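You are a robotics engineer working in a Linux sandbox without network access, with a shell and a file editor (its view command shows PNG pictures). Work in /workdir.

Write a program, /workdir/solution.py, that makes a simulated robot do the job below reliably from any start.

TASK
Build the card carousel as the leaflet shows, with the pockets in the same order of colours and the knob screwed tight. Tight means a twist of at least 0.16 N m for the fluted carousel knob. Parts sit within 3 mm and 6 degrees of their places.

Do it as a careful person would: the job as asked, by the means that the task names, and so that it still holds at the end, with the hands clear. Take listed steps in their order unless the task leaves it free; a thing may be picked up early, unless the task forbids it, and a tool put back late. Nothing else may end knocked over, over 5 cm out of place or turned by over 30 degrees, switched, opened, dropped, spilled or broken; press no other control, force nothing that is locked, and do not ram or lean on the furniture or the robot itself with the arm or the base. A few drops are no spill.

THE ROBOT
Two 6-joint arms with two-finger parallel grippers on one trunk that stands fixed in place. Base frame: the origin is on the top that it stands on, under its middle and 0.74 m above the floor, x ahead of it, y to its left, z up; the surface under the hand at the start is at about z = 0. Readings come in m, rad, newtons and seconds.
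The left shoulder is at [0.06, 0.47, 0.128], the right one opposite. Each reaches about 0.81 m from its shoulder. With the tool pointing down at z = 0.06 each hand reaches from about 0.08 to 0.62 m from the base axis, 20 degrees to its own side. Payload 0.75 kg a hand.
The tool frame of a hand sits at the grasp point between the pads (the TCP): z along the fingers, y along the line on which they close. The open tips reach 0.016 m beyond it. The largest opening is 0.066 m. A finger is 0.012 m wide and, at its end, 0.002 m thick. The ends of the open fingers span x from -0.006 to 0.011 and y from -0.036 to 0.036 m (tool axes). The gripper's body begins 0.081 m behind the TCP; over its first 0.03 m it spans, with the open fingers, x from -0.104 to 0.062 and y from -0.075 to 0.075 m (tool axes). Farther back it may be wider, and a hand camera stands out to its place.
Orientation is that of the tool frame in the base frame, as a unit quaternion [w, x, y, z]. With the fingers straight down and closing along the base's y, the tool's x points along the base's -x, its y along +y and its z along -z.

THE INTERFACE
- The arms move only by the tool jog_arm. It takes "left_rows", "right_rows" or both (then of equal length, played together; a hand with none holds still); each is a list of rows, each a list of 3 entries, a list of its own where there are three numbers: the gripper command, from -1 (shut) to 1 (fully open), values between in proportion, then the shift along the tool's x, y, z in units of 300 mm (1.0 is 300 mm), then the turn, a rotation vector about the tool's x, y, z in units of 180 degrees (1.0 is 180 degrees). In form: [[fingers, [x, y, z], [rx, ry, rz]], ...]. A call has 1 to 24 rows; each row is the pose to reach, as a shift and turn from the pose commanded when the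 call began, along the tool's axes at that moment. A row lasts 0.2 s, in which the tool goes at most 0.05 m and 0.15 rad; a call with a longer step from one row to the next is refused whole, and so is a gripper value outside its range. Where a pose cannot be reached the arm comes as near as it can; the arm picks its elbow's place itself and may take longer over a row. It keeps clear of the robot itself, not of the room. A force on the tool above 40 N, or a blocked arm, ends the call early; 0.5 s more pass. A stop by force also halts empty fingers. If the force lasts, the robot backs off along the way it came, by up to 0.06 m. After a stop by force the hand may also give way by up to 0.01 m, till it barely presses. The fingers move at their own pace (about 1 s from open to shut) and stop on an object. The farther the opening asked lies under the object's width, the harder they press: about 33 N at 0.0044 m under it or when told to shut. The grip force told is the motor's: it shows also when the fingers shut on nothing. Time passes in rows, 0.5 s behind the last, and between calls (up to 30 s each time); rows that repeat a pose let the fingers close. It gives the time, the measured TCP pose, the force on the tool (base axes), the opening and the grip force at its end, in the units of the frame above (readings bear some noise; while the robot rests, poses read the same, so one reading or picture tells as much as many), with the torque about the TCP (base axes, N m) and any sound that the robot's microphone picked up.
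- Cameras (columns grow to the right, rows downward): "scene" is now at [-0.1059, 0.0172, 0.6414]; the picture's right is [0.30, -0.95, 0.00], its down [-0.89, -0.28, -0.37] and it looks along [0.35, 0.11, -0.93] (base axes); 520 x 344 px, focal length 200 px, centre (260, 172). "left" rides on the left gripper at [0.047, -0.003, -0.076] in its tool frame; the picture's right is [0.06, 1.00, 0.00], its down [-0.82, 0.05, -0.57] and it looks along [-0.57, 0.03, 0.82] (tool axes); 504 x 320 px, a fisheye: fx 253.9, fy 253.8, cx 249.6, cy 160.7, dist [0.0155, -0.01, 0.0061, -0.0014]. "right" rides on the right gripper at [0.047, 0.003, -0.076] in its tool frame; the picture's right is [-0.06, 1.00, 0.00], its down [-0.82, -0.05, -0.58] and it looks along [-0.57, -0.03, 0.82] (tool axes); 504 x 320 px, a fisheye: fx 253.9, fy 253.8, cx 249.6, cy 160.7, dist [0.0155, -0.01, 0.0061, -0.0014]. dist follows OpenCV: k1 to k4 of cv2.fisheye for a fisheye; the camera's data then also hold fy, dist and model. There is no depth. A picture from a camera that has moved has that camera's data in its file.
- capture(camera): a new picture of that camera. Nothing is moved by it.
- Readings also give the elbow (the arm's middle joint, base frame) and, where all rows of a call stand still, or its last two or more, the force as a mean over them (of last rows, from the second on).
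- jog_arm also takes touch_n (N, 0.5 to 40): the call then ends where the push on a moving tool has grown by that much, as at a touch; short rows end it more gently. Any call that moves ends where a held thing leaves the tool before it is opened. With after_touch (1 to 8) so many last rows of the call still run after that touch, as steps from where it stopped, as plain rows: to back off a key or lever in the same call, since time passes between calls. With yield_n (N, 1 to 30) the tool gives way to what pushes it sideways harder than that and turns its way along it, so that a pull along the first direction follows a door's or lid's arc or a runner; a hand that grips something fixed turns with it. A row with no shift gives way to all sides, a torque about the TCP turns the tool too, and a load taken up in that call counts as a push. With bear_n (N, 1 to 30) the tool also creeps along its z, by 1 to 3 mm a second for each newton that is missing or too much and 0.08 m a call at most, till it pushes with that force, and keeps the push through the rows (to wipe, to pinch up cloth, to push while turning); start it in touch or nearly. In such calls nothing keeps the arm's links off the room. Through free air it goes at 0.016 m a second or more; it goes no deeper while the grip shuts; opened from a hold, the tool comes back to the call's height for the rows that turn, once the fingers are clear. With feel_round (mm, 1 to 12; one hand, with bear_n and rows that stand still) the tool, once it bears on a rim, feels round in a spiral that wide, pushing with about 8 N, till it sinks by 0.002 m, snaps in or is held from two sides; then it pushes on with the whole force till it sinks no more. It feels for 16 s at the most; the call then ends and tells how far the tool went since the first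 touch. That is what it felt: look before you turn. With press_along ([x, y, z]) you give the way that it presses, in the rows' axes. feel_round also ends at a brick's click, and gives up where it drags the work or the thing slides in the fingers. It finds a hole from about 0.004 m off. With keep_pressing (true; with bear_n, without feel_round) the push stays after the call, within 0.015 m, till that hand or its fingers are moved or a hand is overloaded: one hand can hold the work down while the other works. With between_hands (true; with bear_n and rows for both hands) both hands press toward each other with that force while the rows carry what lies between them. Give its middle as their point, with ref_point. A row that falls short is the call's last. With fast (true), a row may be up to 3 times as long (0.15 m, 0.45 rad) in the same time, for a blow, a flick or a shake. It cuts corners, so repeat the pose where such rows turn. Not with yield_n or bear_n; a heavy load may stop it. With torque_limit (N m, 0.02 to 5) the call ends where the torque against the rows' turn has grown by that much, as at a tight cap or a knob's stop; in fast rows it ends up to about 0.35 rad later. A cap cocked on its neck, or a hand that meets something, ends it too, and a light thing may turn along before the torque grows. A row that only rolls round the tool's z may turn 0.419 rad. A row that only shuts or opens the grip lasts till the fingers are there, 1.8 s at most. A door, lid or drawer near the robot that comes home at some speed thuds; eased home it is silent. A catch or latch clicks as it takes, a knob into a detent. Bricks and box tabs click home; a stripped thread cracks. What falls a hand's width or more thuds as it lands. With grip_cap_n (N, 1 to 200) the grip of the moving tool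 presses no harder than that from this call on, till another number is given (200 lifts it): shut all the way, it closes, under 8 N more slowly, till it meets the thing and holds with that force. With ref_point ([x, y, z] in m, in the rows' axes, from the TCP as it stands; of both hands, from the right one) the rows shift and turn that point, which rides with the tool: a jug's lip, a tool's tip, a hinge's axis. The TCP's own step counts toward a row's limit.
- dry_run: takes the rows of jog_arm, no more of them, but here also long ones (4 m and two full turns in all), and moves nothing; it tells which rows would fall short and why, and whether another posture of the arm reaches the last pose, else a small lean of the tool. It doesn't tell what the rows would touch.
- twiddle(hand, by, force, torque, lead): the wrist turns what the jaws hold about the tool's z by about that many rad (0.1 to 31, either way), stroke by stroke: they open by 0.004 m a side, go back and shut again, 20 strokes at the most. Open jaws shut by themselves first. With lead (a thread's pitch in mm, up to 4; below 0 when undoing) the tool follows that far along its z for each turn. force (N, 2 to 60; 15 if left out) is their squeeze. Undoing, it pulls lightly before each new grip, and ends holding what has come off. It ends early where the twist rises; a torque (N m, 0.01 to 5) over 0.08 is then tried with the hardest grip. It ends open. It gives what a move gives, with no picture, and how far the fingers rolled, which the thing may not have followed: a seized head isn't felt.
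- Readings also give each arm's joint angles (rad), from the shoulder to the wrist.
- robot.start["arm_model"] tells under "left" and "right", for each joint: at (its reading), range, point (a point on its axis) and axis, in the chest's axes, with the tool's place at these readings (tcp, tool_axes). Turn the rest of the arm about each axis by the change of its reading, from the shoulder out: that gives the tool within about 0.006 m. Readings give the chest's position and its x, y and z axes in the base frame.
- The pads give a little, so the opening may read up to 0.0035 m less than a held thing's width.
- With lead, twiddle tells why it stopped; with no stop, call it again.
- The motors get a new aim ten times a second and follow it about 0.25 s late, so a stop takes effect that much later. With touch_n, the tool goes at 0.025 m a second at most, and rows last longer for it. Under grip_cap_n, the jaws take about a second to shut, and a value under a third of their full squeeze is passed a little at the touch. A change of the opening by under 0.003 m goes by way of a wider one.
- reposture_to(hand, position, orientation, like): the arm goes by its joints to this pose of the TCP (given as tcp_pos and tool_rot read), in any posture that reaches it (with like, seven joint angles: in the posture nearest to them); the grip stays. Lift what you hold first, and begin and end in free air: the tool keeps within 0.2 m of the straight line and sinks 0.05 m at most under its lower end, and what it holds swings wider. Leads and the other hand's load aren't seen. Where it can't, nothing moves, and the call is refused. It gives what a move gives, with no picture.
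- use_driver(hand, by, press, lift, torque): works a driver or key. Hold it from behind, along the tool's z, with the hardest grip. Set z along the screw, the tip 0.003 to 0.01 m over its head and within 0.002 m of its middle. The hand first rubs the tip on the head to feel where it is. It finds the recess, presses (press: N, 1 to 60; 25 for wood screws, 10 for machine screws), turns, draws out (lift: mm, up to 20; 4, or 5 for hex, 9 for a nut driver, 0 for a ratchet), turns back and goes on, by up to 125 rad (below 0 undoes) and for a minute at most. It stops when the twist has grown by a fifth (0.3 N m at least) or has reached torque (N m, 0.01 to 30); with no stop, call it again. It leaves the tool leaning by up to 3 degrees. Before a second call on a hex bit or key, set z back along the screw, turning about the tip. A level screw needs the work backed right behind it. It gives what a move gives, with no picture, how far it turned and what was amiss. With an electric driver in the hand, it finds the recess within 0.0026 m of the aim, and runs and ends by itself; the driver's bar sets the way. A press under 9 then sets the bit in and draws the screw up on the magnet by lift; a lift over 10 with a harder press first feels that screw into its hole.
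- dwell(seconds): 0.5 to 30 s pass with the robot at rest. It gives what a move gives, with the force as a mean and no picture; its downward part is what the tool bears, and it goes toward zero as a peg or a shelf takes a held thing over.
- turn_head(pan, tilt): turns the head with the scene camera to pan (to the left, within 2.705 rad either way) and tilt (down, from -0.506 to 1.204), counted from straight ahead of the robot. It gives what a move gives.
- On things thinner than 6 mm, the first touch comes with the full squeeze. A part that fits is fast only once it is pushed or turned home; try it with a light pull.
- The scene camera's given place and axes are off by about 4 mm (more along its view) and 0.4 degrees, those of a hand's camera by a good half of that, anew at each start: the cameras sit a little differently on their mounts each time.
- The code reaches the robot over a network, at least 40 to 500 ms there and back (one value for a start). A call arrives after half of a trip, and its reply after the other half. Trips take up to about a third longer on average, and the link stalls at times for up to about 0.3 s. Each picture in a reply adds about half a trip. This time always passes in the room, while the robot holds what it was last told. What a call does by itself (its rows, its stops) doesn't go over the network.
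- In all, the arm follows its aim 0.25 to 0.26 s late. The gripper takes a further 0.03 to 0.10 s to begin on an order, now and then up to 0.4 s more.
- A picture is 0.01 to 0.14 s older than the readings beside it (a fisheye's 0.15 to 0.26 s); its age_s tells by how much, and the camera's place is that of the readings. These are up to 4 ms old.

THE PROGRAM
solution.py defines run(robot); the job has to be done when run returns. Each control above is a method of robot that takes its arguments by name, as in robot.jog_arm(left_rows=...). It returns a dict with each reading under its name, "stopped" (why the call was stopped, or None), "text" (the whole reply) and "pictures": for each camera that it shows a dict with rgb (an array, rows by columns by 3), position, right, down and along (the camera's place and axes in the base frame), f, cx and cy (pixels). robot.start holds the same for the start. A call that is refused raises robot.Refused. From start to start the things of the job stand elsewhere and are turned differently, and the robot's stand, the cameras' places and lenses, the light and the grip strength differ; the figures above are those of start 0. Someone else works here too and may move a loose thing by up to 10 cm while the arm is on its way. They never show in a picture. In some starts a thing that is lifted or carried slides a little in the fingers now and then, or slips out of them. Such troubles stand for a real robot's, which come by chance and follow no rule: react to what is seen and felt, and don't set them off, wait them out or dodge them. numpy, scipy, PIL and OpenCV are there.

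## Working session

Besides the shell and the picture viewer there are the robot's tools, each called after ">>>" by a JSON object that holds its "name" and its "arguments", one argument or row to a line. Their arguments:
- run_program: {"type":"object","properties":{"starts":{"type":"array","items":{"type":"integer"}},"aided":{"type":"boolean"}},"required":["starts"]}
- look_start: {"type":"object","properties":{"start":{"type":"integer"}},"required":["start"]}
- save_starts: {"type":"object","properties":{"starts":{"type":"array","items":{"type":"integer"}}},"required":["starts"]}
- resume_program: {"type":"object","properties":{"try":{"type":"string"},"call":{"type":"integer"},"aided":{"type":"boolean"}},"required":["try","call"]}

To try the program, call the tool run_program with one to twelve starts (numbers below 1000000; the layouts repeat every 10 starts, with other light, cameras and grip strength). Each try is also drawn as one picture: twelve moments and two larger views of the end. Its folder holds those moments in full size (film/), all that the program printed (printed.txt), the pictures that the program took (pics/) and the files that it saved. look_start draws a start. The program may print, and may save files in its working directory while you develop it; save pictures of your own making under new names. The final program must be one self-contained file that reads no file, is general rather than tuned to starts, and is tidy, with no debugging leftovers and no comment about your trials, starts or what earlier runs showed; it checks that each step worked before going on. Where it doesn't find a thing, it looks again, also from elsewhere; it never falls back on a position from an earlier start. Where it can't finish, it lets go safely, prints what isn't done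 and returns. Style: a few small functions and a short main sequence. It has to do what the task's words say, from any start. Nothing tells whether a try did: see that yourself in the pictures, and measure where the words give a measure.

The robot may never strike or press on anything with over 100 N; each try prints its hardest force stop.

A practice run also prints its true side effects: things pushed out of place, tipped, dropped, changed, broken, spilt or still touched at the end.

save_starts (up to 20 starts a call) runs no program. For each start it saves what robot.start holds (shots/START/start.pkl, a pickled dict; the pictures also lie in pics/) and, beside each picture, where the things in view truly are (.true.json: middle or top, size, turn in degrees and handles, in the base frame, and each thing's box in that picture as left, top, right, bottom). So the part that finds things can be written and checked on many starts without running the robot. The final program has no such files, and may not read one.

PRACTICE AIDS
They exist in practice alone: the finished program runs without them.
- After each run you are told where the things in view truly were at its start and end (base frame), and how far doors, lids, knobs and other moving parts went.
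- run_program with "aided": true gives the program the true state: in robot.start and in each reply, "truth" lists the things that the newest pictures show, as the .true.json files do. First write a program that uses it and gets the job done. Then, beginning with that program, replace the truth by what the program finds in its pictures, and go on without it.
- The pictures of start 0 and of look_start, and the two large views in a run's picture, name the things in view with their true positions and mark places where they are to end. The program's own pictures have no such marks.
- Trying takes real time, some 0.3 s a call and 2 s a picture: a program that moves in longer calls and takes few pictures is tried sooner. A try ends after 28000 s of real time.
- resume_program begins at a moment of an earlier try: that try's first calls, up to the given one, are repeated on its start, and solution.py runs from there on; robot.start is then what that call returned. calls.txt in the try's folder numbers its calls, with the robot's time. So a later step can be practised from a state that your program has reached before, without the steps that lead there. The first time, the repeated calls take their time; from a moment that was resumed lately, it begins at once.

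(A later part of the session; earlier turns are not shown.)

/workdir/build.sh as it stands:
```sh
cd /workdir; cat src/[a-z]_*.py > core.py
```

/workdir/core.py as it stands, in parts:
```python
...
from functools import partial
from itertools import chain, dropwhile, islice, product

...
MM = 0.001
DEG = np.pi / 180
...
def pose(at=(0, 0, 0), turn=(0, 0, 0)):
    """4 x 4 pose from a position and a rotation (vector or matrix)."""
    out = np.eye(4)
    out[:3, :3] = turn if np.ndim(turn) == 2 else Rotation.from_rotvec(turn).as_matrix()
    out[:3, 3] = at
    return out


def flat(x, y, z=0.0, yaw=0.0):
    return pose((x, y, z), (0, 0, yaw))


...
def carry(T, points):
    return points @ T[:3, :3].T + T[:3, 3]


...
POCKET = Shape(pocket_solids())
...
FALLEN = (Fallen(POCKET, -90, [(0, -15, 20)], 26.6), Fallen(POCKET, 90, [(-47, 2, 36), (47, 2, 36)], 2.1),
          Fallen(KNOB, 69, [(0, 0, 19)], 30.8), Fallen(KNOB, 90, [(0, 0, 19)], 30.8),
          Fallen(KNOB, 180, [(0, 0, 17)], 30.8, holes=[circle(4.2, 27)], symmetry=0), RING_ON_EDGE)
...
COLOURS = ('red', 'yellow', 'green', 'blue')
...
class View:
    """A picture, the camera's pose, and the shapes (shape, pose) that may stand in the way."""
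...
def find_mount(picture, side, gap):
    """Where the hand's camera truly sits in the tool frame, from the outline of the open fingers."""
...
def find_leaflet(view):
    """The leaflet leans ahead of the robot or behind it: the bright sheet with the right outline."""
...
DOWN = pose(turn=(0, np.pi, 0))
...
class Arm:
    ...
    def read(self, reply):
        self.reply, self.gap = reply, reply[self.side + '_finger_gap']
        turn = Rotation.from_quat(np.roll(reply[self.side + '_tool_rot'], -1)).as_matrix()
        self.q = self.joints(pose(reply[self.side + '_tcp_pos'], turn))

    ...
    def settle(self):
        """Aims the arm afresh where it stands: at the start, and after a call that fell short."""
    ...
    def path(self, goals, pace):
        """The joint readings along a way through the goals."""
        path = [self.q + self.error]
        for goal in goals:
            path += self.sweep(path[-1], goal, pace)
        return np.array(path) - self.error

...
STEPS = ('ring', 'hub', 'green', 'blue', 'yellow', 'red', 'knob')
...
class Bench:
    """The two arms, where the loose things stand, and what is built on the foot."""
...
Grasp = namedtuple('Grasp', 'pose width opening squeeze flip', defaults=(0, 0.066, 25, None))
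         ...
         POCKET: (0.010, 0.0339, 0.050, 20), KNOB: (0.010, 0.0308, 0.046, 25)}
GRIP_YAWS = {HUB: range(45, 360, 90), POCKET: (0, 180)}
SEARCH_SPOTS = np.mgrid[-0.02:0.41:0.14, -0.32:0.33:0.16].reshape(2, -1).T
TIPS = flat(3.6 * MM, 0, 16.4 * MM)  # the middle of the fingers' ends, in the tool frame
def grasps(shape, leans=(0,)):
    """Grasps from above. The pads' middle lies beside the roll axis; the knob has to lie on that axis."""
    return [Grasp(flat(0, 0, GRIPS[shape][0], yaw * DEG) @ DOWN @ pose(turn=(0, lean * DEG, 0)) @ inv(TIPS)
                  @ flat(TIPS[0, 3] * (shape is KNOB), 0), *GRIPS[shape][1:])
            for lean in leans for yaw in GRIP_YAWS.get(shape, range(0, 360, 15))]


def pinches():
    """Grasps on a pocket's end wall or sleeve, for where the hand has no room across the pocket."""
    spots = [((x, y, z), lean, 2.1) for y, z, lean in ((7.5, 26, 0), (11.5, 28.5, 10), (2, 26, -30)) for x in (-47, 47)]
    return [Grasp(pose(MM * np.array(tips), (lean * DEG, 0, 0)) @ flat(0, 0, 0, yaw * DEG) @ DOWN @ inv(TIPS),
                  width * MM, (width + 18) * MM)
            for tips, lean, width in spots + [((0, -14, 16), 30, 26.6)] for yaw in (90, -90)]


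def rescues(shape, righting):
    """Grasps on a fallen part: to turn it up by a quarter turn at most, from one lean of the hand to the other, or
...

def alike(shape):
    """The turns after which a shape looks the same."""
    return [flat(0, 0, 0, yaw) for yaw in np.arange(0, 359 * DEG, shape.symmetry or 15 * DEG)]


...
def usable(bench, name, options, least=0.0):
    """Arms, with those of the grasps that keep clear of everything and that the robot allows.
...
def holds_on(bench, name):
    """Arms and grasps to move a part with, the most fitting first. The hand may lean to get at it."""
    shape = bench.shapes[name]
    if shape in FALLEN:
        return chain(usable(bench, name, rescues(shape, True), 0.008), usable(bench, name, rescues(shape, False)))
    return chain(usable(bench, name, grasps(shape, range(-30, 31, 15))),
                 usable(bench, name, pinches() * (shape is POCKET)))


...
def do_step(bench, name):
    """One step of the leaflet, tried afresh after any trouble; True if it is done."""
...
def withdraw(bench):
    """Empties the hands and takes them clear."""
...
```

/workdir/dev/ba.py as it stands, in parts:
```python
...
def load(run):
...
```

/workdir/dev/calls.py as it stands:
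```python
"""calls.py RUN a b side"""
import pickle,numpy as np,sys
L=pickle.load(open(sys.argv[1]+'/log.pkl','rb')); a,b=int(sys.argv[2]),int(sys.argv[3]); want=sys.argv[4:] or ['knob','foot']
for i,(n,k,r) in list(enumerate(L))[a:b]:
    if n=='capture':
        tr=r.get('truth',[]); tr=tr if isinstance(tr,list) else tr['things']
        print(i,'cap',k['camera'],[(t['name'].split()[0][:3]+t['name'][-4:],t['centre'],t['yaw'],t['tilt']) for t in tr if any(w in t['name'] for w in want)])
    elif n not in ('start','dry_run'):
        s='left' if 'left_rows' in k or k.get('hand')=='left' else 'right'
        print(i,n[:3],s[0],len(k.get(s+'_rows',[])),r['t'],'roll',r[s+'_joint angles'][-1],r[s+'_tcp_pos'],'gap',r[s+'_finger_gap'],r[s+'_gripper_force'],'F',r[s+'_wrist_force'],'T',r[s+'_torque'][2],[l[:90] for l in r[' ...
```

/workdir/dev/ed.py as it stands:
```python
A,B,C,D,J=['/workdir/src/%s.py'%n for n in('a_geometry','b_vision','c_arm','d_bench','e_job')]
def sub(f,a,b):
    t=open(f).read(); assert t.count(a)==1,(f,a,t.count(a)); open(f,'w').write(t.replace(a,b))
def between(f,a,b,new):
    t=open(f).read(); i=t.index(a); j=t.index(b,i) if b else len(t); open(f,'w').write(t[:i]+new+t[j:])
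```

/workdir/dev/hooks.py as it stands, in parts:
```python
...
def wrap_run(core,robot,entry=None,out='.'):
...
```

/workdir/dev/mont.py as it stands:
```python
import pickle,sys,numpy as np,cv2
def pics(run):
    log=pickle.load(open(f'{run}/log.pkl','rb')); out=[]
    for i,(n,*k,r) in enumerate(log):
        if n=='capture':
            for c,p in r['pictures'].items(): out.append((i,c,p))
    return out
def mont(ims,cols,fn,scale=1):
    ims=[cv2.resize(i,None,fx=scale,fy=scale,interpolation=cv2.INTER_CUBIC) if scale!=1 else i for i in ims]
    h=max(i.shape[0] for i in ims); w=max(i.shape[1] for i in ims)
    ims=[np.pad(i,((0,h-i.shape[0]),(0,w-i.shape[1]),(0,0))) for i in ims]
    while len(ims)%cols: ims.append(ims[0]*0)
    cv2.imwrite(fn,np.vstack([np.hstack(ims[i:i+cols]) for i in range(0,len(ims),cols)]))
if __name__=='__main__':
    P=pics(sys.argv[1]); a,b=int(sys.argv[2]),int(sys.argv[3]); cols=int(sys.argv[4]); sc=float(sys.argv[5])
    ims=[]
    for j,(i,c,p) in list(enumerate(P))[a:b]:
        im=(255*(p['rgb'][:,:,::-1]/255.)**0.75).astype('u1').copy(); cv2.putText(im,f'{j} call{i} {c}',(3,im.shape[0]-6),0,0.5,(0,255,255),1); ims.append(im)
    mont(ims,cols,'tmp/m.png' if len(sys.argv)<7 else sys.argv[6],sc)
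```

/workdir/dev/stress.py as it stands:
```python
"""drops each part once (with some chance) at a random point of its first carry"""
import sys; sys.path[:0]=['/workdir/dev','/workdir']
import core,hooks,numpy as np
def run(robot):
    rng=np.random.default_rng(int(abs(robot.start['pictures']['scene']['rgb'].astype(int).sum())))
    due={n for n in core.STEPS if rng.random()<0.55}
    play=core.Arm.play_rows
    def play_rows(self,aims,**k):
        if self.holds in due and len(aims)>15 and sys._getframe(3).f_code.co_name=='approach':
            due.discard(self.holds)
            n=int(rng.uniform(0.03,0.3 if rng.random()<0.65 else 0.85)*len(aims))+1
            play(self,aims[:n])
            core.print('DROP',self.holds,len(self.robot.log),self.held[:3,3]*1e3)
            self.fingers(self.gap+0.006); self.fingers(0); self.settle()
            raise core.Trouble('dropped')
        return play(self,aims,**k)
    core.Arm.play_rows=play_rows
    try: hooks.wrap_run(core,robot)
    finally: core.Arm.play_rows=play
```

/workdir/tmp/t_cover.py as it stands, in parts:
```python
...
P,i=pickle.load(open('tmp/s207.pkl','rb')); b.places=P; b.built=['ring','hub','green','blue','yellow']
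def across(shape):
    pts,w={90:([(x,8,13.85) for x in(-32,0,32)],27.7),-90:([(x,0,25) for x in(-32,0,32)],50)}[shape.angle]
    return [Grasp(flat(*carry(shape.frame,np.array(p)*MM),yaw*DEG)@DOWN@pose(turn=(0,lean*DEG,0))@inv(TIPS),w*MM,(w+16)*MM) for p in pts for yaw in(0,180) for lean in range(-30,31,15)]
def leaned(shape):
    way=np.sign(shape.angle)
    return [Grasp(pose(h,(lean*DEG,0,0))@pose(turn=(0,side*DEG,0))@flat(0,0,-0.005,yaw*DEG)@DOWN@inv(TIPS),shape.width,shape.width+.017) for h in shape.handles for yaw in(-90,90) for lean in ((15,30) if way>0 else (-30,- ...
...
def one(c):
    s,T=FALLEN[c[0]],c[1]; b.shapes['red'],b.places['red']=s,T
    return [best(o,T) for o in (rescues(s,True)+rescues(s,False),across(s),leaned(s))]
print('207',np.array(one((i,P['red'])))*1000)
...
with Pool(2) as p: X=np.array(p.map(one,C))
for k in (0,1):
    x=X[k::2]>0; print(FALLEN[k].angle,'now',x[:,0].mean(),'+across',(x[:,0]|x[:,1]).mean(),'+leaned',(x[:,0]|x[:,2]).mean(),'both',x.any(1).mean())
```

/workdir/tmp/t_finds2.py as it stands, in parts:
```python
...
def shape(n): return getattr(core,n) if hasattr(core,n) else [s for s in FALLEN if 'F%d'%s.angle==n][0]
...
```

```bash
cd /workdir && python - <<'P'
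t=open('tmp/t_cover.py').read()
t=t.replace("def across(shape):\n    pts,w={90:([(x,8,13.85) for x in(-32,0,32)],27.7),-90:([(x,0,25) for x in(-32,0,32)],50)}[shape.angle]",
"def across(shape,xs,wide):\n    pts,w={90:([(x,-13,25) for x in xs],50) if wide else ([(x,8,13.85) for x in xs],27.7),-90:([(x,0,25) for x in xs],50)}[shape.angle]")
t=t.replace("across(s),leaned(s))","across(s,[0],1),across(s,[0],0),across(s,[-32,0,32],1),across(s,[-32,0,32],0))")
t=t[:t.index("for k in (0,1):")]+"for k in (0,1):\n    x=X[k::2]>0.002; print(FALLEN[k].angle,[(x[:,0]|x[:,j]).mean() for j in range(5)])\n"
t=t.replace('<160','<400')
open('tmp/t_cover2.py','w').write(t)
P
export OMP_NUM_THREADS=1; time timeout 560 python tmp/t_cover2.py
```

```text
207 [-0.357 -0.726  8.218 -0.625  8.218]
-90 [np.float64(0.825), np.float64(0.9), np.float64(0.9), np.float64(0.95), np.float64(0.95)]
90 [np.float64(0.885), np.float64(0.965), np.float64(0.99), np.float64(0.985), np.float64(0.995)]
real	1m17.411s
user	2m21.207s
sys	0m0.672s
```

```bash
cd /workdir && cat > tmp/e19.py <<'P'
from ed import *
sub(J,'''def alike(shape):''','''def spans(shape):
    """Grasps to carry a fallen pocket with: from its floor to the edge of the wall that lies on top."""
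    y, width = (8, 27.7) if shape.angle > 0 else (0, 50)
    return [Grasp(flat(*carry(shape.frame, MM * np.array([x, y, width / 2])), yaw * DEG) @ DOWN
                  @ pose(turn=(0, lean * DEG, 0)) @ inv(TIPS), width * MM, (width + 16) * MM)
            for x in (0, -32, 32) for yaw in (0, 180) for lean in LEANS]


def alike(shape):''')
sub(J,"""GRIP_YAWS = {""","""LEANS = range(-30, 31, 15)
GRIP_YAWS = {""")
sub(J,"""    if shape in FALLEN:
        return chain(usable(bench, name, rescues(shape, True), 0.008), usable(bench, name, rescues(shape, False)))
    return chain(usable(bench, name, grasps(shape, range(-30, 31, 15))),
                 usable(bench, name, pinches() * (shape is POCKET)))
""","""    if shape in FALLEN:
        return chain(usable(bench, name, rescues(shape, True), 0.008),
                     usable(bench, name, rescues(shape, False) + spans(shape) * (name in COLOURS)))
    return chain(usable(bench, name, grasps(shape, LEANS)), usable(bench, name, pinches() * (name in COLOURS)))
""")
sub(A,"chain, dropwhile, islice, product","chain, dropwhile, islice")
P
PYTHONPATH=dev python tmp/e19.py && sh build.sh && cat > dev/resume2.py <<'P'
"""resume wrapper for runs of the final file (no saved state): the state is given by hand"""
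import sys; sys.path[:0]=['/workdir/dev','/workdir']
import core,hooks,pickle,json,cv2
RUN,BUILT,FOOT,NAMES='056_start207',5,(.193,-.013,-2.33),('red',)
def pic(f):
    d=json.load(open(f+'.json')); d['rgb']=cv2.imread(f+'.png')[:,:,::-1].copy(); return d
def entry(robot):
    import glob
    s0=pickle.load(open('/workdir/runs/051_start137/log.pkl','rb'))[0][2]
    robot.start={**s0,**robot.start}
    b=core.Bench(robot); P='/workdir/runs/%s/pics/'%RUN
    for a in b.arms: a.mount=core.find_mount(pic(P+'000_'+a.side),a.side,0.066); a.settle()
    v=b.first_view=core.View(pic(sorted(glob.glob(P+'*scene.png'))[1][:-4])); v.screens=b.body
    b.places['leaflet']=core.find_leaflet(v); b.built=list(core.STEPS[:BUILT])
    b.places['foot']=core.flat(*FOOT[:2],0,FOOT[2]); b.plot=b.places['foot'][:2,3]
    for name in NAMES: core.print(name,core.do_step(b,name))
    core.withdraw(b)
def run(robot): hooks.wrap_run(core,robot,entry)
P
cp dev/resume2.py solution.py; cat runs/056_start207/pics/000_right.json | head -c 500
```

```text
{"position": [0.2413, -0.0353, 0.3393], "right": [0.0579, 0.9982, -0.0144], "down": [0.8209, -0.0395, 0.5697], "along": [0.5682, -0.0448, -0.8217], "f": 253.9, "cx": 249.6, "cy": 160.7, "fy": 253.8, "dist": [0.0155, -0.01, 0.0061, -0.0014], "model": "fisheye", "age_s": 0.194}
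```

>>> {"name": "resume_program", "arguments": {
  "try": "056_start207",
  "call": 265
}}

```text
start 207: the program ran to its end; ended at 973 s after 115 calls; force stops 0; side effects: none; picture: runs/057_start207/film.png
truly, at the start (base frame, m): carousel foot middle [0.193, -0.016, 0.057], turned -26.0 degrees; white thrust ring middle [0.08, -0.296, 0.004], turned -155.0 degrees; grey carousel hub middle [0.072, 0.272, 0.035], turned 53.0 degrees; red card pocket middle [0.029, -0.132, 0.025], turned -29.0 degrees; yellow card pocket middle [0.261, 0.291, 0.025], turned -34.0 degrees; blue card pocket middle [0.267, 0.174, 0.025], turned -60.0 degrees; green card pocket middle [0.263, -0.344, 0.025], turned -167.0 degrees; fluted carousel knob middle [0.188, -0.204, 0.014], turned 7.0 degrees; leaflet middle [0.446, -0.046, 0.133], turned -95.0 degrees
truly, at the end (base frame, m): carousel foot middle [0.193, -0.017, 0.057], turned -26.0 degrees; grey carousel hub middle [0.193, -0.017, 0.066], turned 47.0 degrees; red card pocket middle [0.236, -0.057, 0.064], turned 46.0 degrees; yellow card pocket middle [0.233, 0.027, 0.064], turned 138.0 degrees; blue card pocket middle [0.149, 0.023, 0.064], turned -133.0 degrees; green card pocket middle [0.152, -0.06, 0.064], turned -43.0 degrees; fluted carousel knob middle [0.188, -0.204, 0.014], turned 7.0 degrees
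red True
```

```bash
cd /workdir && cp -r src tmp/src_057 && cp dev/stress.py solution.py
cat dev/summ.py
```

```text
"""summ.py RUNPREFIX : short digest of printed.txt"""
import sys,glob
for d in sorted(glob.glob('runs/'+sys.argv[1]+'*')):
    t=open(d+'/notes.txt').read().split('\n'); keys=tuple(sys.argv[2:]) or ('TROUBLE','done','Traceback','  File','the ')
    print('#',d); step=''
    for l in t:
        if l.startswith('=='): step=l.split()[1]
        if l.startswith(keys): print('  ',step,l[:170])
```

>>> {"name": "run_program", "arguments": {
  "starts": [140,141,142,143,144,145,146,147,148,149],
  "aided": true
}}

```text
start 140: the program ran to its end; ended at 1056 s after 567 calls; force stops 0; side effects: none; picture: runs/058_start140/film.png
truly, at the start (base frame, m): carousel foot middle [0.239, -0.035, 0.057], turned -19.0 degrees; white thrust ring middle [0.168, -0.173, 0.004], turned 40.0 degrees; grey carousel hub middle [0.053, 0.266, 0.035], turned 79.0 degrees; red card pocket middle [0.066, -0.099, 0.025], turned 84.0 degrees; yellow card pocket middle [0.196, 0.356, 0.025], turned -125.0 degrees; blue card pocket middle [0.204, 0.102, 0.025], turned 163.0 degrees; green card pocket middle [0.17, -0.274, 0.025], turned 120.0 degrees; fluted carousel knob middle [0.048, -0.229, 0.014], turned 28.0 degrees; leaflet middle [0.46, 0.045, 0.133], turned -87.0 degrees
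truly, at the end (base frame, m): carousel foot middle [0.185, -0.013, 0.057], turned -38.0 degrees; white thrust ring middle [0.184, -0.013, 0.026], turned 53.0 degrees; grey carousel hub middle [0.184, -0.014, 0.066], turned 18.0 degrees; red card pocket middle [0.203, -0.071, 0.064], turned 19.0 degrees; yellow card pocket middle [0.241, 0.005, 0.064], turned 110.0 degrees; blue card pocket middle [0.166, 0.042, 0.064], turned -162.0 degrees; green card pocket middle [0.128, -0.033, 0.064], turned -71.0 degrees; fluted carousel knob middle [0.185, -0.013, 0.115], turned -31.0 degrees
DROP ring 78 [ 170.  -173.7  123.6]
TROUBLE 81 dropped
DROP red 322 [  94.  -217.3  182.6]
TROUBLE 325 dropped
DROP knob 399 [  51.9 -224.8  161.6]
TROUBLE 402 dropped
The carousel is built and its knob is tight.

start 141: the program ran to its end; ended at 1346 s after 659 calls; force stops 0; side effects: none; picture: runs/058_start141/film.png
truly, at the start (base frame, m): carousel foot middle [0.122, 0.093, 0.057], turned 92.0 degrees; white thrust ring middle [0.157, 0.222, 0.004], turned -164.0 degrees; grey carousel hub middle [0.214, -0.126, 0.035], turned 9.0 degrees; red card pocket middle [0.247, 0.214, 0.025], turned -101.0 degrees; yellow card pocket middle [0.242, -0.281, 0.025], turned 43.0 degrees; blue card pocket middle [0.06, -0.167, 0.025], turned 40.0 degrees; green card pocket middle [0.196, 0.341, 0.025], turned 168.0 degrees; fluted carousel knob middle [0.095, 0.223, 0.014], turned 138.0 degrees
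truly, at the end (base frame, m): carousel foot middle [0.173, 0.009, 0.057], turned 50.0 degrees; white thrust ring middle [0.173, 0.008, 0.026], turned 88.0 degrees; grey carousel hub middle [0.173, 0.008, 0.066], turned -104.0 degrees; red card pocket middle [0.188, 0.066, 0.064], turned 166.0 degrees; yellow card pocket middle [0.115, 0.023, 0.064], turned -102.0 degrees; blue card pocket middle [0.158, -0.049, 0.064], turned -14.0 degrees; green card pocket middle [0.23, -0.006, 0.064], turned 76.0 degrees; fluted carousel knob middle [0.173, 0.009, 0.115], turned 102.0 degrees
DROP hub 99 [ 218.2 -127.    97.3]
TROUBLE 102 dropped
DROP green 202 [247.9 295.3 183.6]
TROUBLE 205 dropped
DROP blue 267 [  64.9 -163.7  160.8]
TROUBLE 270 dropped
DROP red 411 [214.2 260.9 182.2]
TROUBLE 414 dropped
TROUBLE 442 the left arm fell short: stopped in row 7 (left hand): the held thing left the tool; the commanded pose is now the measured one
The carousel is built and its knob is tight.

start 142: the program ran to its end; ended at 1207 s after 679 calls; force stops 0; side effects: none; picture: runs/058_start142/film.png
truly, at the start (base frame, m): carousel foot middle [0.164, -0.053, 0.057], turned -43.0 degrees; white thrust ring middle [0.29, -0.251, 0.004], turned -36.0 degrees; grey carousel hub middle [0.063, 0.257, 0.035], turned 176.0 degrees; red card pocket middle [0.078, -0.238, 0.025], turned 122.0 degrees; yellow card pocket middle [0.261, 0.379, 0.025], turned 161.0 degrees; blue card pocket middle [0.151, 0.124, 0.025], turned 130.0 degrees; green card pocket middle [0.134, -0.345, 0.025], turned -165.0 degrees; fluted carousel knob middle [-0.017, -0.253, 0.014], turned 155.0 degrees; leaflet middle [0.48, -0.005, 0.133], turned -99.0 degrees
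truly, at the end (base frame, m): carousel foot middle [0.23, -0.004, 0.057], turned -58.0 degrees; white thrust ring middle [0.23, -0.004, 0.026], turned -34.0 degrees; grey carousel hub middle [0.23, -0.005, 0.066], turned -148.0 degrees; red card pocket middle [0.261, -0.055, 0.064], turned 31.0 degrees; yellow card pocket middle [0.281, 0.027, 0.064], turned 121.0 degrees; blue card pocket middle [0.199, 0.046, 0.064], turned -148.0 degrees; green card pocket middle [0.18, -0.037, 0.064], turned -59.0 degrees; fluted carousel knob middle [0.23, -0.004, 0.115], turned -22.0 degrees
DROP hub 103 [ 64.  252.2 146.4]
TROUBLE 106 dropped
DROP yellow 313 [263.6 383.5 103.9]
TROUBLE 316 dropped
DROP red 372 [  76.5 -234.9  158.1]
TROUBLE 375 dropped
TROUBLE 511 the knob has not gone on
The carousel is built and its knob is tight.

start 143: the program ran to its end; ended at 1538 s after 740 calls; force stops 0; side effects: none; picture: runs/058_start143/film.png
truly, at the start (base frame, m): carousel foot middle [0.186, 0.058, 0.057], turned -10.0 degrees; white thrust ring middle [0.204, -0.337, 0.004], turned -40.0 degrees; grey carousel hub middle [0.064, 0.304, 0.035], turned -61.0 degrees; red card pocket middle [0.202, -0.136, 0.025], turned 105.0 degrees; yellow card pocket middle [0.191, 0.298, 0.025], turned -92.0 degrees; blue card pocket middle [0.348, 0.278, 0.025], turned -90.0 degrees; green card pocket middle [0.057, -0.328, 0.025], turned -167.0 degrees; fluted carousel knob middle [0.05, -0.117, 0.014], turned -1.0 degrees
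truly, at the end (base frame, m): carousel foot middle [0.174, 0.017, 0.057], turned -51.0 degrees; white thrust ring middle [0.174, 0.017, 0.026], turned -21.0 degrees; grey carousel hub middle [0.174, 0.017, 0.066], turned -173.0 degrees; red card pocket middle [0.181, -0.042, 0.064], turned 7.0 degrees; yellow card pocket middle [0.232, 0.025, 0.064], turned 97.0 degrees; blue card pocket middle [0.167, 0.077, 0.064], turned -175.0 degrees; green card pocket middle [0.115, 0.01, 0.064], turned -83.0 degrees; fluted carousel knob middle [0.174, 0.017, 0.115], turned 60.0 degrees
TROUBLE 37 the foot is not where it was
DROP ring 113 [ 238.5 -315.6  190.8]
TROUBLE 116 dropped
DROP hub 193 [ 60.3 235.1 148. ]
TROUBLE 196 dropped
DROP green 327 [  86.9 -237.9  182.7]
TROUBLE 330 dropped
DROP red 489 [ 207.  -119.7  183.2]
TROUBLE 492 dropped
DROP knob 561 [  53.  -115.4  129.7]
TROUBLE 564 dropped
The carousel is built and its knob is tight.

start 144: the program ran to its end; ended at 2124 s after 738 calls; force stops 0; side effects: carousel knob on the floor; picture: runs/058_start144/film.png
truly, at the start (base frame, m): carousel foot middle [0.145, -0.052, 0.057], turned 87.0 degrees; white thrust ring middle [0.314, 0.082, 0.004], turned -176.0 degrees; grey carousel hub middle [0.111, 0.271, 0.035], turned 161.0 degrees; red card pocket middle [0.308, -0.099, 0.025], turned -103.0 degrees; yellow card pocket middle [0.211, 0.089, 0.025], turned 25.0 degrees; blue card pocket middle [0.36, 0.321, 0.025], turned -72.0 degrees; green card pocket middle [0.097, -0.25, 0.025], turned -97.0 degrees; fluted carousel knob middle [0.009, -0.302, 0.014], turned -68.0 degrees; leaflet middle [0.487, -0.009, 0.133], turned -101.0 degrees
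truly, at the end (base frame, m): carousel foot middle [0.176, -0.019, 0.057], turned 87.0 degrees; grey carousel hub middle [0.176, -0.018, 0.066], turned -128.0 degrees; red card pocket middle [0.222, -0.055, 0.064], turned 52.0 degrees; yellow card pocket middle [0.212, 0.028, 0.064], turned 141.0 degrees; blue card pocket middle [0.128, 0.018, 0.064], turned -127.0 degrees; green card pocket middle [0.139, -0.065, 0.064], turned -38.0 degrees; fluted carousel knob middle [-0.486, -0.326, -0.724], turned -72.0 degrees
DROP hub 129 [114.9 260.2  48.5]
TROUBLE 132 dropped
DROP green 223 [ 105.8 -248.5  184.9]
TROUBLE 226 dropped
DROP red 354 [256.6 -62.6 183.2]
TROUBLE 357 dropped
DROP knob 447 [   8.9 -270.   117.2]
TROUBLE 450 dropped
TROUBLE 737 the knob is not to be found
Not done: knob.

start 145: the program ran to its end; ended at 1583 s after 672 calls; force stops 0; side effects: none; picture: runs/058_start145/film.png
truly, at the start (base frame, m): carousel foot middle [0.21, 0.004, 0.057], turned -179.0 degrees; white thrust ring middle [0.242, -0.209, 0.004], turned 31.0 degrees; grey carousel hub middle [0.006, 0.154, 0.035], turned 143.0 degrees; red card pocket middle [0.098, -0.263, 0.025], turned -155.0 degrees; yellow card pocket middle [0.232, 0.374, 0.025], turned -24.0 degrees; blue card pocket middle [0.176, 0.174, 0.025], turned -107.0 degrees; green card pocket middle [0.155, -0.139, 0.025], turned 146.0 degrees; fluted carousel knob middle [0.036, -0.096, 0.014], turned -9.0 degrees
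truly, at the end (base frame, m): carousel foot middle [0.213, 0.0, 0.057], turned 171.0 degrees; white thrust ring middle [0.213, 0.001, 0.026], turned -2.0 degrees; grey carousel hub middle [0.213, 0.0, 0.066], turned 130.0 degrees; red card pocket middle [0.252, -0.046, 0.064], turned 41.0 degrees; yellow card pocket middle [0.258, 0.038, 0.064], turned 130.0 degrees; blue card pocket middle [0.174, 0.045, 0.064], turned -139.0 degrees; green card pocket middle [0.168, -0.039, 0.064], turned -49.0 degrees; fluted carousel knob middle [0.213, 0.0, 0.115], turned -1.0 degrees; leaflet middle [0.429, -0.102, 0.133], turned -89.0 degrees
DROP ring 28 [ 254.2 -206.9   51.9]
TROUBLE 31 dropped
TROUBLE 186 the right arm fell short: stopped in row 5 (right hand): the held thing left the tool; the commanded pose is now the measured one
TROUBLE 213 the right arm fell short: stopped in row 8 (right hand): the held thing left the tool; the commanded pose is now the measured one
DROP red 440 [ 108.1 -257.5  160.5]
TROUBLE 443 dropped
DROP knob 510 [  43.9 -114.2  182.7]
TROUBLE 513 dropped
The carousel is built and its knob is tight.

start 146: the program ran to its end; ended at 1442 s after 736 calls; force stops 0; side effects: none; picture: runs/058_start146/film.png
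truly, at the start (base frame, m): carousel foot middle [0.129, 0.009, 0.057], turned -87.0 degrees; white thrust ring middle [-0.011, -0.168, 0.004], turned -157.0 degrees; grey carousel hub middle [0.032, 0.243, 0.035], turned 37.0 degrees; red card pocket middle [0.138, -0.152, 0.025], turned -77.0 degrees; yellow card pocket middle [0.315, 0.365, 0.025], turned 93.0 degrees; blue card pocket middle [0.203, 0.296, 0.025], turned 91.0 degrees; green card pocket middle [0.212, -0.28, 0.025], turned 149.0 degrees; fluted carousel knob middle [0.028, -0.26, 0.014], turned 39.0 degrees; leaflet middle [0.407, 0.011, 0.133], turned -83.0 degrees
truly, at the end (base frame, m): carousel foot middle [0.172, 0.0, 0.057], turned -162.0 degrees; white thrust ring middle [0.172, 0.0, 0.026], turned -45.0 degrees; grey carousel hub middle [0.171, 0.0, 0.066], turned -34.0 degrees; red card pocket middle [0.139, -0.05, 0.064], turned -33.0 degrees; yellow card pocket middle [0.221, -0.032, 0.064], turned 57.0 degrees; blue card pocket middle [0.205, 0.05, 0.064], turned 146.0 degrees; green card pocket middle [0.122, 0.033, 0.064], turned -123.0 degrees; fluted carousel knob middle [0.172, 0.0, 0.115], turned -66.0 degrees
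DROP ring 51 [ -12.3 -169.5  145.1]
TROUBLE 54 dropped
DROP green 211 [ 152.7 -229.5  184. ]
TROUBLE 214 dropped
TROUBLE 305 the right arm fell short: stopped in row 5 (right hand): the held thing left the tool; the commanded pose is now the measured one
DROP blue 386 [208.6 256.4 182. ]
TROUBLE 389 dropped
TROUBLE 447 the yellow is not where it was
DROP knob 564 [ 145.1 -131.2  182.5]
TROUBLE 567 dropped
The carousel is built and its knob is tight.

start 147: the program ran to its end; ended at 1562 s after 640 calls; force stops 0; side effects: none; picture: runs/058_start147/film.png
truly, at the start (base frame, m): carousel foot middle [0.193, -0.016, 0.057], turned -26.0 degrees; white thrust ring middle [0.08, -0.296, 0.004], turned -155.0 degrees; grey carousel hub middle [0.072, 0.272, 0.035], turned 53.0 degrees; red card pocket middle [0.029, -0.132, 0.025], turned -29.0 degrees; yellow card pocket middle [0.261, 0.291, 0.025], turned -34.0 degrees; blue card pocket middle [0.267, 0.174, 0.025], turned -60.0 degrees; green card pocket middle [0.263, -0.344, 0.025], turned -167.0 degrees; fluted carousel knob middle [0.188, -0.204, 0.014], turned 7.0 degrees; leaflet middle [0.446, -0.046, 0.133], turned -95.0 degrees
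truly, at the end (base frame, m): carousel foot middle [0.199, -0.014, 0.057], turned -49.0 degrees; white thrust ring middle [0.199, -0.013, 0.026], turned 167.0 degrees; grey carousel hub middle [0.2, -0.014, 0.066], turned 34.0 degrees; red card pocket middle [0.233, -0.064, 0.064], turned 34.0 degrees; yellow card pocket middle [0.249, 0.019, 0.064], turned 122.0 degrees; blue card pocket middle [0.167, 0.035, 0.064], turned -147.0 degrees; green card pocket middle [0.15, -0.047, 0.064], turned -56.0 degrees; fluted carousel knob middle [0.199, -0.014, 0.115], turned 12.0 degrees
DROP ring 30 [  78.9 -274.    69.5]
TROUBLE 33 dropped
DROP blue 191 [203.2 255.5 184. ]
TROUBLE 194 dropped
DROP red 295 [  29.  -132.1  116.7]
TROUBLE 298 dropped
TROUBLE 316 the red is not where it was
TROUBLE 336 the grip on the red failed
TROUBLE 356 the red is not where it was
TROUBLE 374 the red is not where it was
The carousel is built and its knob is tight.

start 148: the program ran to its end; ended at 945 s after 550 calls; force stops 0; side effects: none; picture: runs/058_start148/film.png
truly, at the start (base frame, m): carousel foot middle [0.15, -0.042, 0.057], turned 70.0 degrees; white thrust ring middle [-0.056, 0.24, 0.004], turned 49.0 degrees; grey carousel hub middle [0.216, -0.272, 0.035], turned -15.0 degrees; red card pocket middle [0.205, 0.177, 0.025], turned -170.0 degrees; yellow card pocket middle [0.076, -0.315, 0.025], turned -106.0 degrees; blue card pocket middle [-0.006, -0.24, 0.025], turned -80.0 degrees; green card pocket middle [0.278, 0.325, 0.025], turned 94.0 degrees; fluted carousel knob middle [0.011, 0.162, 0.014], turned -154.0 degrees
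truly, at the end (base frame, m): carousel foot middle [0.172, -0.013, 0.057], turned 68.0 degrees; white thrust ring middle [0.172, -0.012, 0.026], turned 92.0 degrees; grey carousel hub middle [0.172, -0.013, 0.066], turned -47.0 degrees; red card pocket middle [0.131, 0.03, 0.064], turned -137.0 degrees; yellow card pocket middle [0.129, -0.054, 0.064], turned -48.0 degrees; blue card pocket middle [0.213, -0.057, 0.064], turned 43.0 degrees; green card pocket middle [0.215, 0.027, 0.064], turned 133.0 degrees; fluted carousel knob middle [0.172, -0.013, 0.115], turned -141.0 degrees
DROP hub 96 [ 200.9 -257.   149. ]
TROUBLE 99 dropped
TROUBLE 377 the knob has not gone on
The carousel is built and its knob is tight.

start 149: the program ran to its end; ended at 1708 s after 731 calls; force stops 0; side effects: none; picture: runs/058_start149/film.png
truly, at the start (base frame, m): carousel foot middle [0.106, -0.137, 0.057], turned 173.0 degrees; white thrust ring middle [0.178, -0.342, 0.004], turned -123.0 degrees; grey carousel hub middle [0.203, 0.11, 0.035], turned 54.0 degrees; red card pocket middle [0.25, -0.256, 0.025], turned -18.0 degrees; yellow card pocket middle [0.284, 0.291, 0.025], turned -6.0 degrees; blue card pocket middle [0.252, -0.112, 0.025], turned 168.0 degrees; green card pocket middle [0.056, -0.291, 0.025], turned 90.0 degrees; fluted carousel knob middle [-0.016, -0.178, 0.014], turned -38.0 degrees; leaflet middle [0.454, -0.096, 0.133], turned -94.0 degrees
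truly, at the end (base frame, m): carousel foot middle [0.17, -0.002, 0.057], turned 159.0 degrees; white thrust ring middle [0.17, -0.001, 0.026], turned 172.0 degrees; grey carousel hub middle [0.17, -0.002, 0.066], turned 26.0 degrees; red card pocket middle [0.223, 0.024, 0.064], turned 116.0 degrees; yellow card pocket middle [0.144, 0.052, 0.064], turned -154.0 degrees; blue card pocket middle [0.116, -0.028, 0.064], turned -64.0 degrees; green card pocket middle [0.196, -0.056, 0.064], turned 25.0 degrees; fluted carousel knob middle [0.17, -0.002, 0.115], turned -71.0 degrees; leaflet middle [0.454, -0.096, 0.133], turned -94.0 degrees
DROP ring 74 [ 239.4 -287.2  192.8]
TROUBLE 77 dropped
DROP hub 153 [145.1 210.9 146.9]
TROUBLE 156 dropped
DROP green 226 [  59.7 -264.7  115.3]
TROUBLE 229 dropped
DROP blue 305 [ 178.4 -242.4  183.1]
TROUBLE 308 dropped
DROP yellow 433 [264.4 311.7 183.1]
TROUBLE 436 dropped
DROP knob 554 [ -10.4 -176.5   75.2]
TROUBLE 557 dropped
The carousel is built and its knob is tight.
```

```bash
cd /workdir; for r in 142 148; do echo "# $r"; grep -v "^find\|  part" runs/058_start$r/notes.txt | awk '/== knob/{f=1} f' | head -34 | cut -c1-110; done; python dev/calls.py runs/058_start148 335 378 knob foot | grep cap | cut -c1-150
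```

```text
# 142
== knob 422
gap 0.0306 [-0.6 -0.2 -0.7  1.3  2.2  1.1]
  hold 0.73 [ 0.   0.   1.   0.2 -0.  -0.1]
  hold 0.54 [ 0.6  0.2  1.   0.3 -1.2 -0.1]
  hold 0.44 [-0.  -0.1  1.2  0.1 -0.1 -0.1]
  hold 0.4 [ 0.1 -0.7  2.   0.2 -0.1 -0.1]
lined up [0.6 1.7 4.5] [ 0.  -0.3 -0.2]
  hold 0.38 [ 0.2  0.8  0.4  0.5 -0.  -0.1]
lined up [-0.8 -0.9  5.5] [-0.7  0.   0.1]
  hold 0.41 [ 0.2 -0.6  1.9  0.1 -0.4 -0.1]
lined up [-0.3  1.5  4.4] [ 0.2  0.2 -0.1]
  hold 0.37 [ 0.2 -0.2  1.5  0.2 -0.7 -0.1]
lined up [-0.5 -0.   5.1] [-0.1  0.4 -0.2]
  lag 5.0
  lag 8.1
  hold 0.36 [-0.1  0.5  0.8  0.6 -0.  -0.1]
stage [-0.7  0.6 -0.2]
  hold 0.39 [-0.3  0.1  1.2  0.8  0.2 -0.1]
lined up [0.4 0.5 4. ] [-0.1 -0.2 -0.3]
  lag 5.6
  lag 8.6
  hold 0.36 [-0.1  0.4  0.8  0.  -0.  -0.1]
stage [-0.5  1.4 -0.1]
  hold 0.35 [ 0.1  0.5  0.5  0.2 -0.2 -0.1]
lined up [0.7 0.2 5.8] [-0.2 -0.2  0.1]
  hold 0.34 [ 0.4  0.9  0.3  0.3 -0.8 -0.1]
lined up [ 0.5 -0.2  5.9] [-0.4  0.5 -0.1]
  lag 6.5
  lag 9.4
  hold 0.41 [-0.   0.5  0.9  0.4  0.  -0.1]
stage [ 0.6  0.2 -0.3]
TROUBLE 511 the knob has not gone on
carousel 6 0.9
== knob 526
# 148
== knob 303
gap 0.0307 [ 0.2  0.  -0.8  2.5 -0.5 -0.4]
  hold 0.6 [ 0.4 -0.2  0.7 -0.6 -0.9  0. ]
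  hold 0.74 [ 0.2 -0.4  0.6 -0.9 -0.7  0. ]
  hold 0.65 [ 0.3 -0.3  0.6 -0.8 -0.8  0. ]
  hold 0.65 [ 0.1 -0.5  0.1 -0.9 -0.5  0. ]
lined up [ 0.1 -0.5  3.1] [ 0.4 -0.6  0. ]
  lag 6.0
  lag 8.5
  hold 0.44 [ 0.3  0.1  0.9 -0.8 -1.2  0. ]
stage [-0.8 -3.7 -1.8]
  hold 0.39 [ 0.1  0.4  1.3 -0.8 -1.2  0. ]
lined up [ 0.  -1.5  4.1] [ 0.   0.1 -0. ]
  hold 0.37 [ 0.2  0.5  1.4 -0.6 -1.4  0. ]
lined up [-0.7 -0.1  4.5] [0.1 0.4 0. ]
  hold 0.39 [ 0.3 -0.4  0.5 -0.9 -1.   0. ]
lined up [-0.4  1.1  5.2] [ 0.4 -0.2 -0.2]
  hold 0.39 [ 0.1 -0.5 -0.  -0.9 -1.   0. ]
lined up [0.8 2.7 5.7] [ 0.8 -0.3  0. ]
  lag 6.5
  lag 9.4
  hold 0.42 [ 0.1 -1.8 -0.8 -1.2 -1.3  0. ]
stage [0.4 2.7 1.1]
  hold 0.46 [ 0.4 -2.1 -1.3 -0.9 -1.8  0. ]
lined up [0.1 0.4 7.8] [-0.5  0.5  0. ]
  lag 2.9
  lag 5.9
  lag 8.8
  hold 0.4 [ 0.5 -2.4 -1.6 -1.  -2.1  0. ]
stage [-1.   1.1 -1.9]
TROUBLE 377 the knob has not gone on
carousel 6 0.93
== knob 392
gap 0.0307 [-0.1 -0.2 -0.7 -5.3 -0.7 -2.2]
337 cap left [('carfoot', [0.17, -0.016, 0.057], 70.0, 0), ('fluknob', [0.17, -0.017, 0.133], -122.0, 7)]
346 cap left [('carfoot', [0.17, -0.016, 0.057], 70.0, 0), ('fluknob', [0.169, -0.016, 0.134], -122.0, 7)]
351 cap left [('carfoot', [0.17, -0.016, 0.057], 70.0, 0), ('fluknob', [0.169, -0.015, 0.133], -122.0, 7)]
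360 cap left [('carfoot', [0.17, -0.016, 0.057], 70.0, 0), ('fluknob', [0.169, -0.014, 0.133], -122.0, 7)]
363 cap left [('carfoot', [0.17, -0.016, 0.057], 70.0, 0), ('fluknob', [0.169, -0.015, 0.128], -122.0, 6)]
372 cap left [('carfoot', [0.17, -0.016, 0.057], 70.0, 0), ('fluknob', [0.171, -0.017, 0.134], -122.0, 6)]
376 cap left [('carfoot', [0.17, -0.016, 0.057], 70.0, 0), ('fluknob', [0.17, -0.017, 0.124], -122.0, 6)]
```

```bash
cd /workdir && python dev/calls.py runs/058_start147 298 420 red | grep cap | cut -c1-100 | awk '{k=$4$5$6$7$8$9$10; if(k!=p)print; else printf "%s ",$1; p=k}'; python dev/show.py runs/058_start147 c307,312,315,325,331,346,351,355,373 3 1
```

```text
303 cap scene [('redcket', [-0.026, -0.192, 0.014], -46.0, 137)]
308 313 315 318 323 328 330 332 cap right [('redcket', [-0.025, -0.19, 0.014], -45.0, 137)]
341 cap scene [('redcket', [-0.021, -0.184, 0.014], -40.0, 137)]
346 351 353 355 cap right [('redcket', [-0.014, -0.177, 0.014], -39.0, 137)]
359 364 369 371 373 cap right [('redcket', [-0.008, -0.17, 0.014], -38.0, 137)]
377 382 387 389 391 cap right [('redcket', [-0.008, -0.169, 0.014], -38.0, 137)]
414 cap scene [('redcket', [0.056, -0.165, 0.025], -134.0, 0)]
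419 132 pictures
```

View /workdir/tmp/m.png

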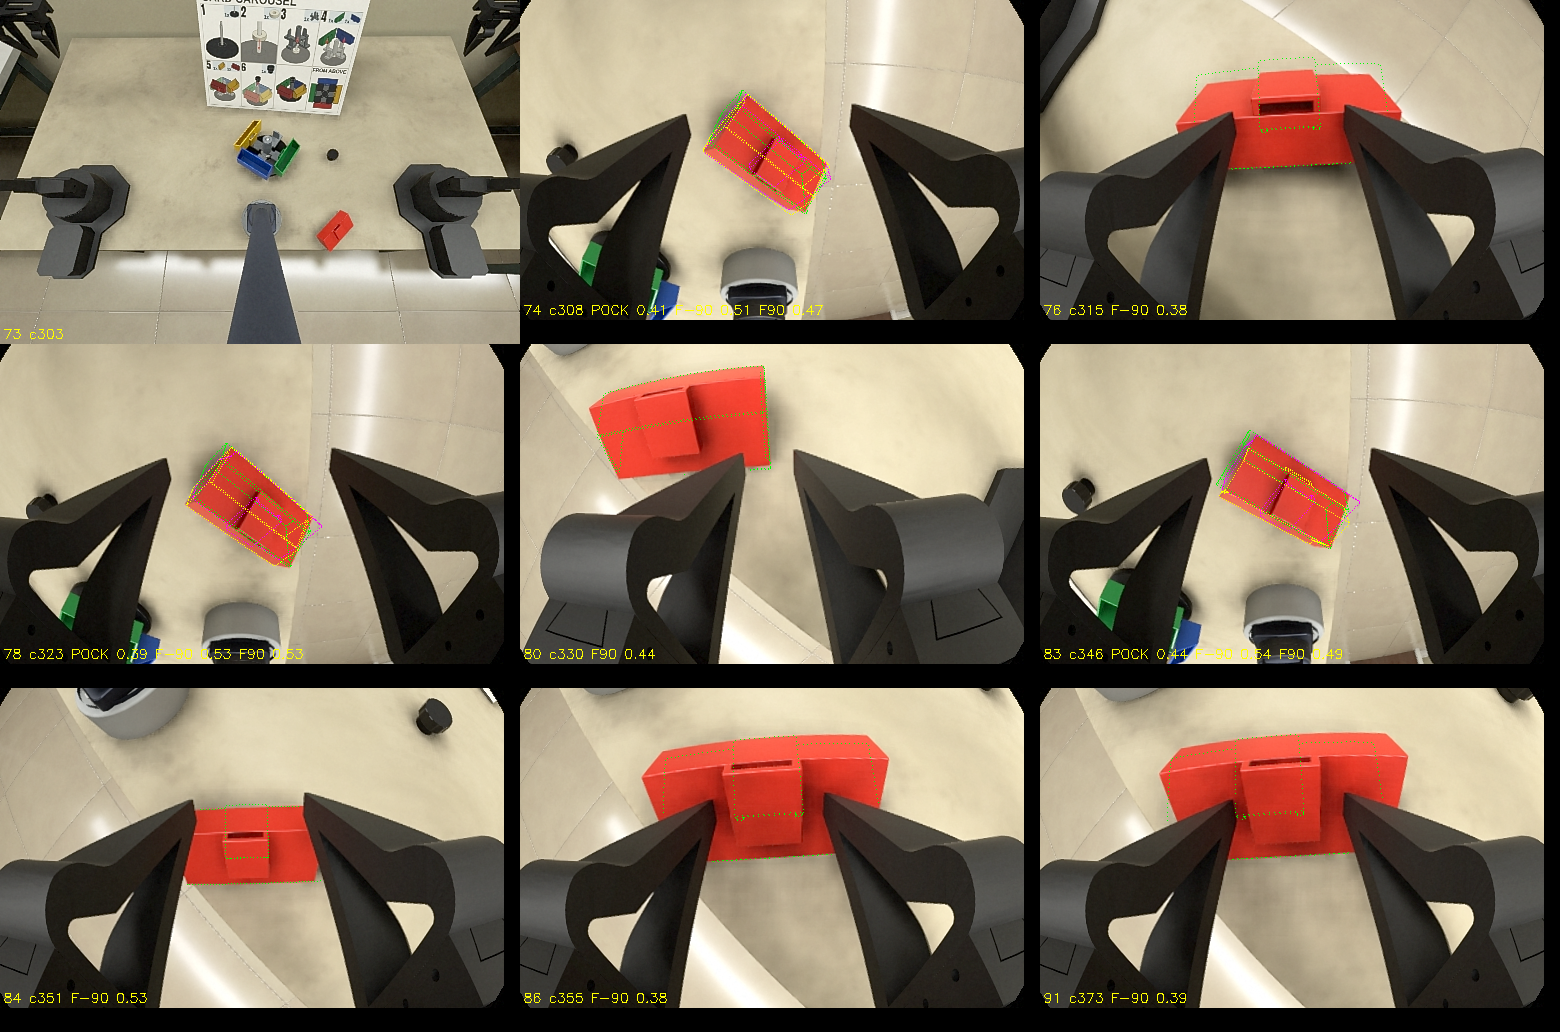

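```bash
cd /workdir && cat > tmp/t_stage.py <<'P'
import glob,re,sys
from collections import Counter,defaultdict
C=defaultdict(Counter); bad=[]
for f in sorted(sum((glob.glob('runs/%s_*/notes.txt'%p) for p in sys.argv[1:]),[])):
    step=None;n=0
    def flush():
        if step and n:
            C['pocket' if step in('red','green','blue','yellow') else step][n]+=1
            if step=='knob' and n>1: bad.append((f.split('/')[1],n))
    for l in open(f):
        if l.startswith('=='): flush(); step=l.split()[1]; n=0
        if l.startswith('stage'): n+=1
    flush()
for k,v in C.items(): print(k,sorted(v.items()))
print(bad)
P
python tmp/t_stage.py 043 044 045 046 048 051 058; python dev/calls.py runs/058_start148 305 340 knob | grep cap | cut -c1-100;  python dev/calls.py runs/058_start142 436 512 knob foot | grep cap | cut -c1-130; python dev/show.py runs/058_start148 c318,322,324,329,337,376 3 2 130,40,390,240; cp tmp/m.png tmp/m1.png; python dev/show.py runs/058_start142 c440,446,455,464,475,490 3 2 130,40,390,240; python -c "
import cv2,numpy as np
a,b=cv2.imread('tmp/m1.png'),cv2.imread('tmp/m.png'); cv2.imwrite('tmp/m.png',np.vstack([a,b]))"
```

```text
ring [(1, 31)]
hub [(1, 28)]
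pocket [(1, 110), (2, 2)]
knob [(1, 27), (3, 2)]
[('058_start142', 3), ('058_start148', 3)]
308 cap left [('fluknob', [0.011, 0.162, 0.014], -154.0, 0)]
310 cap left [('fluknob', [0.011, 0.162, 0.014], -154.0, 0)]
312 cap left [('fluknob', [0.011, 0.162, 0.014], -154.0, 0)]
317 cap left [('fluknob', [0.011, 0.162, 0.042], -154.0, 0)]
320 cap left [('fluknob', [0.177, -0.014, 0.173], -123.0, 1)]
322 cap left [('fluknob', [0.17, -0.017, 0.138], -122.0, 1)]
324 cap left [('fluknob', [0.17, -0.017, 0.13], -122.0, 1)]
327 cap left [('fluknob', [0.171, -0.019, 0.127], -122.0, 6)]
337 cap left [('fluknob', [0.17, -0.017, 0.133], -122.0, 7)]
441 cap right [('carfoot', [0.231, 0.0, 0.057], -43.0, 0), ('fluknob', [-0.018, -0.253, 0.042], 155.0, 0)]
444 cap right [('carfoot', [0.231, 0.0, 0.057], -43.0, 0), ('fluknob', [0.232, 0.002, 0.172], 126.0, 1)]
446 cap right [('carfoot', [0.231, 0.0, 0.057], -43.0, 0), ('fluknob', [0.232, 0.0, 0.14], 127.0, 1)]
456 cap right [('carfoot', [0.231, 0.0, 0.057], -43.0, 0), ('fluknob', [0.234, 0.001, 0.133], 126.0, 1)]
465 cap right [('carfoot', [0.231, 0.0, 0.057], -43.0, 0), ('fluknob', [0.233, 0.0, 0.132], 126.0, 1)]
474 cap right [('carfoot', [0.231, 0.0, 0.057], -43.0, 0), ('fluknob', [0.234, 0.001, 0.133], 126.0, 1)]
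478 cap right [('carfoot', [0.231, 0.0, 0.057], -43.0, 0), ('fluknob', [0.233, 0.0, 0.133], 126.0, 1)]
481 cap right [('carfoot', [0.231, 0.0, 0.057], -43.0, 0), ('fluknob', [0.233, 0.001, 0.127], 126.0, 0)]
485 cap right [('carfoot', [0.231, 0.0, 0.057], -43.0, 0), ('fluknob', [0.234, 0.001, 0.132], 126.0, 0)]
488 cap right [('carfoot', [0.231, 0.0, 0.057], -43.0, 0), ('fluknob', [0.234, 0.002, 0.127], 126.0, 1)]
498 cap right [('carfoot', [0.231, 0.0, 0.057], -43.0, 0), ('fluknob', [0.234, 0.001, 0.133], 126.0, 2)]
507 cap right [('carfoot', [0.231, 0.0, 0.057], -43.0, 0), ('fluknob', [0.234, 0.0, 0.132], 126.0, 2)]
510 cap right [('carfoot', [0.231, 0.0, 0.057], -43.0, 0), ('fluknob', [0.234, 0.0, 0.127], 126.0, 2)]
115 pictures
137 pictures
```

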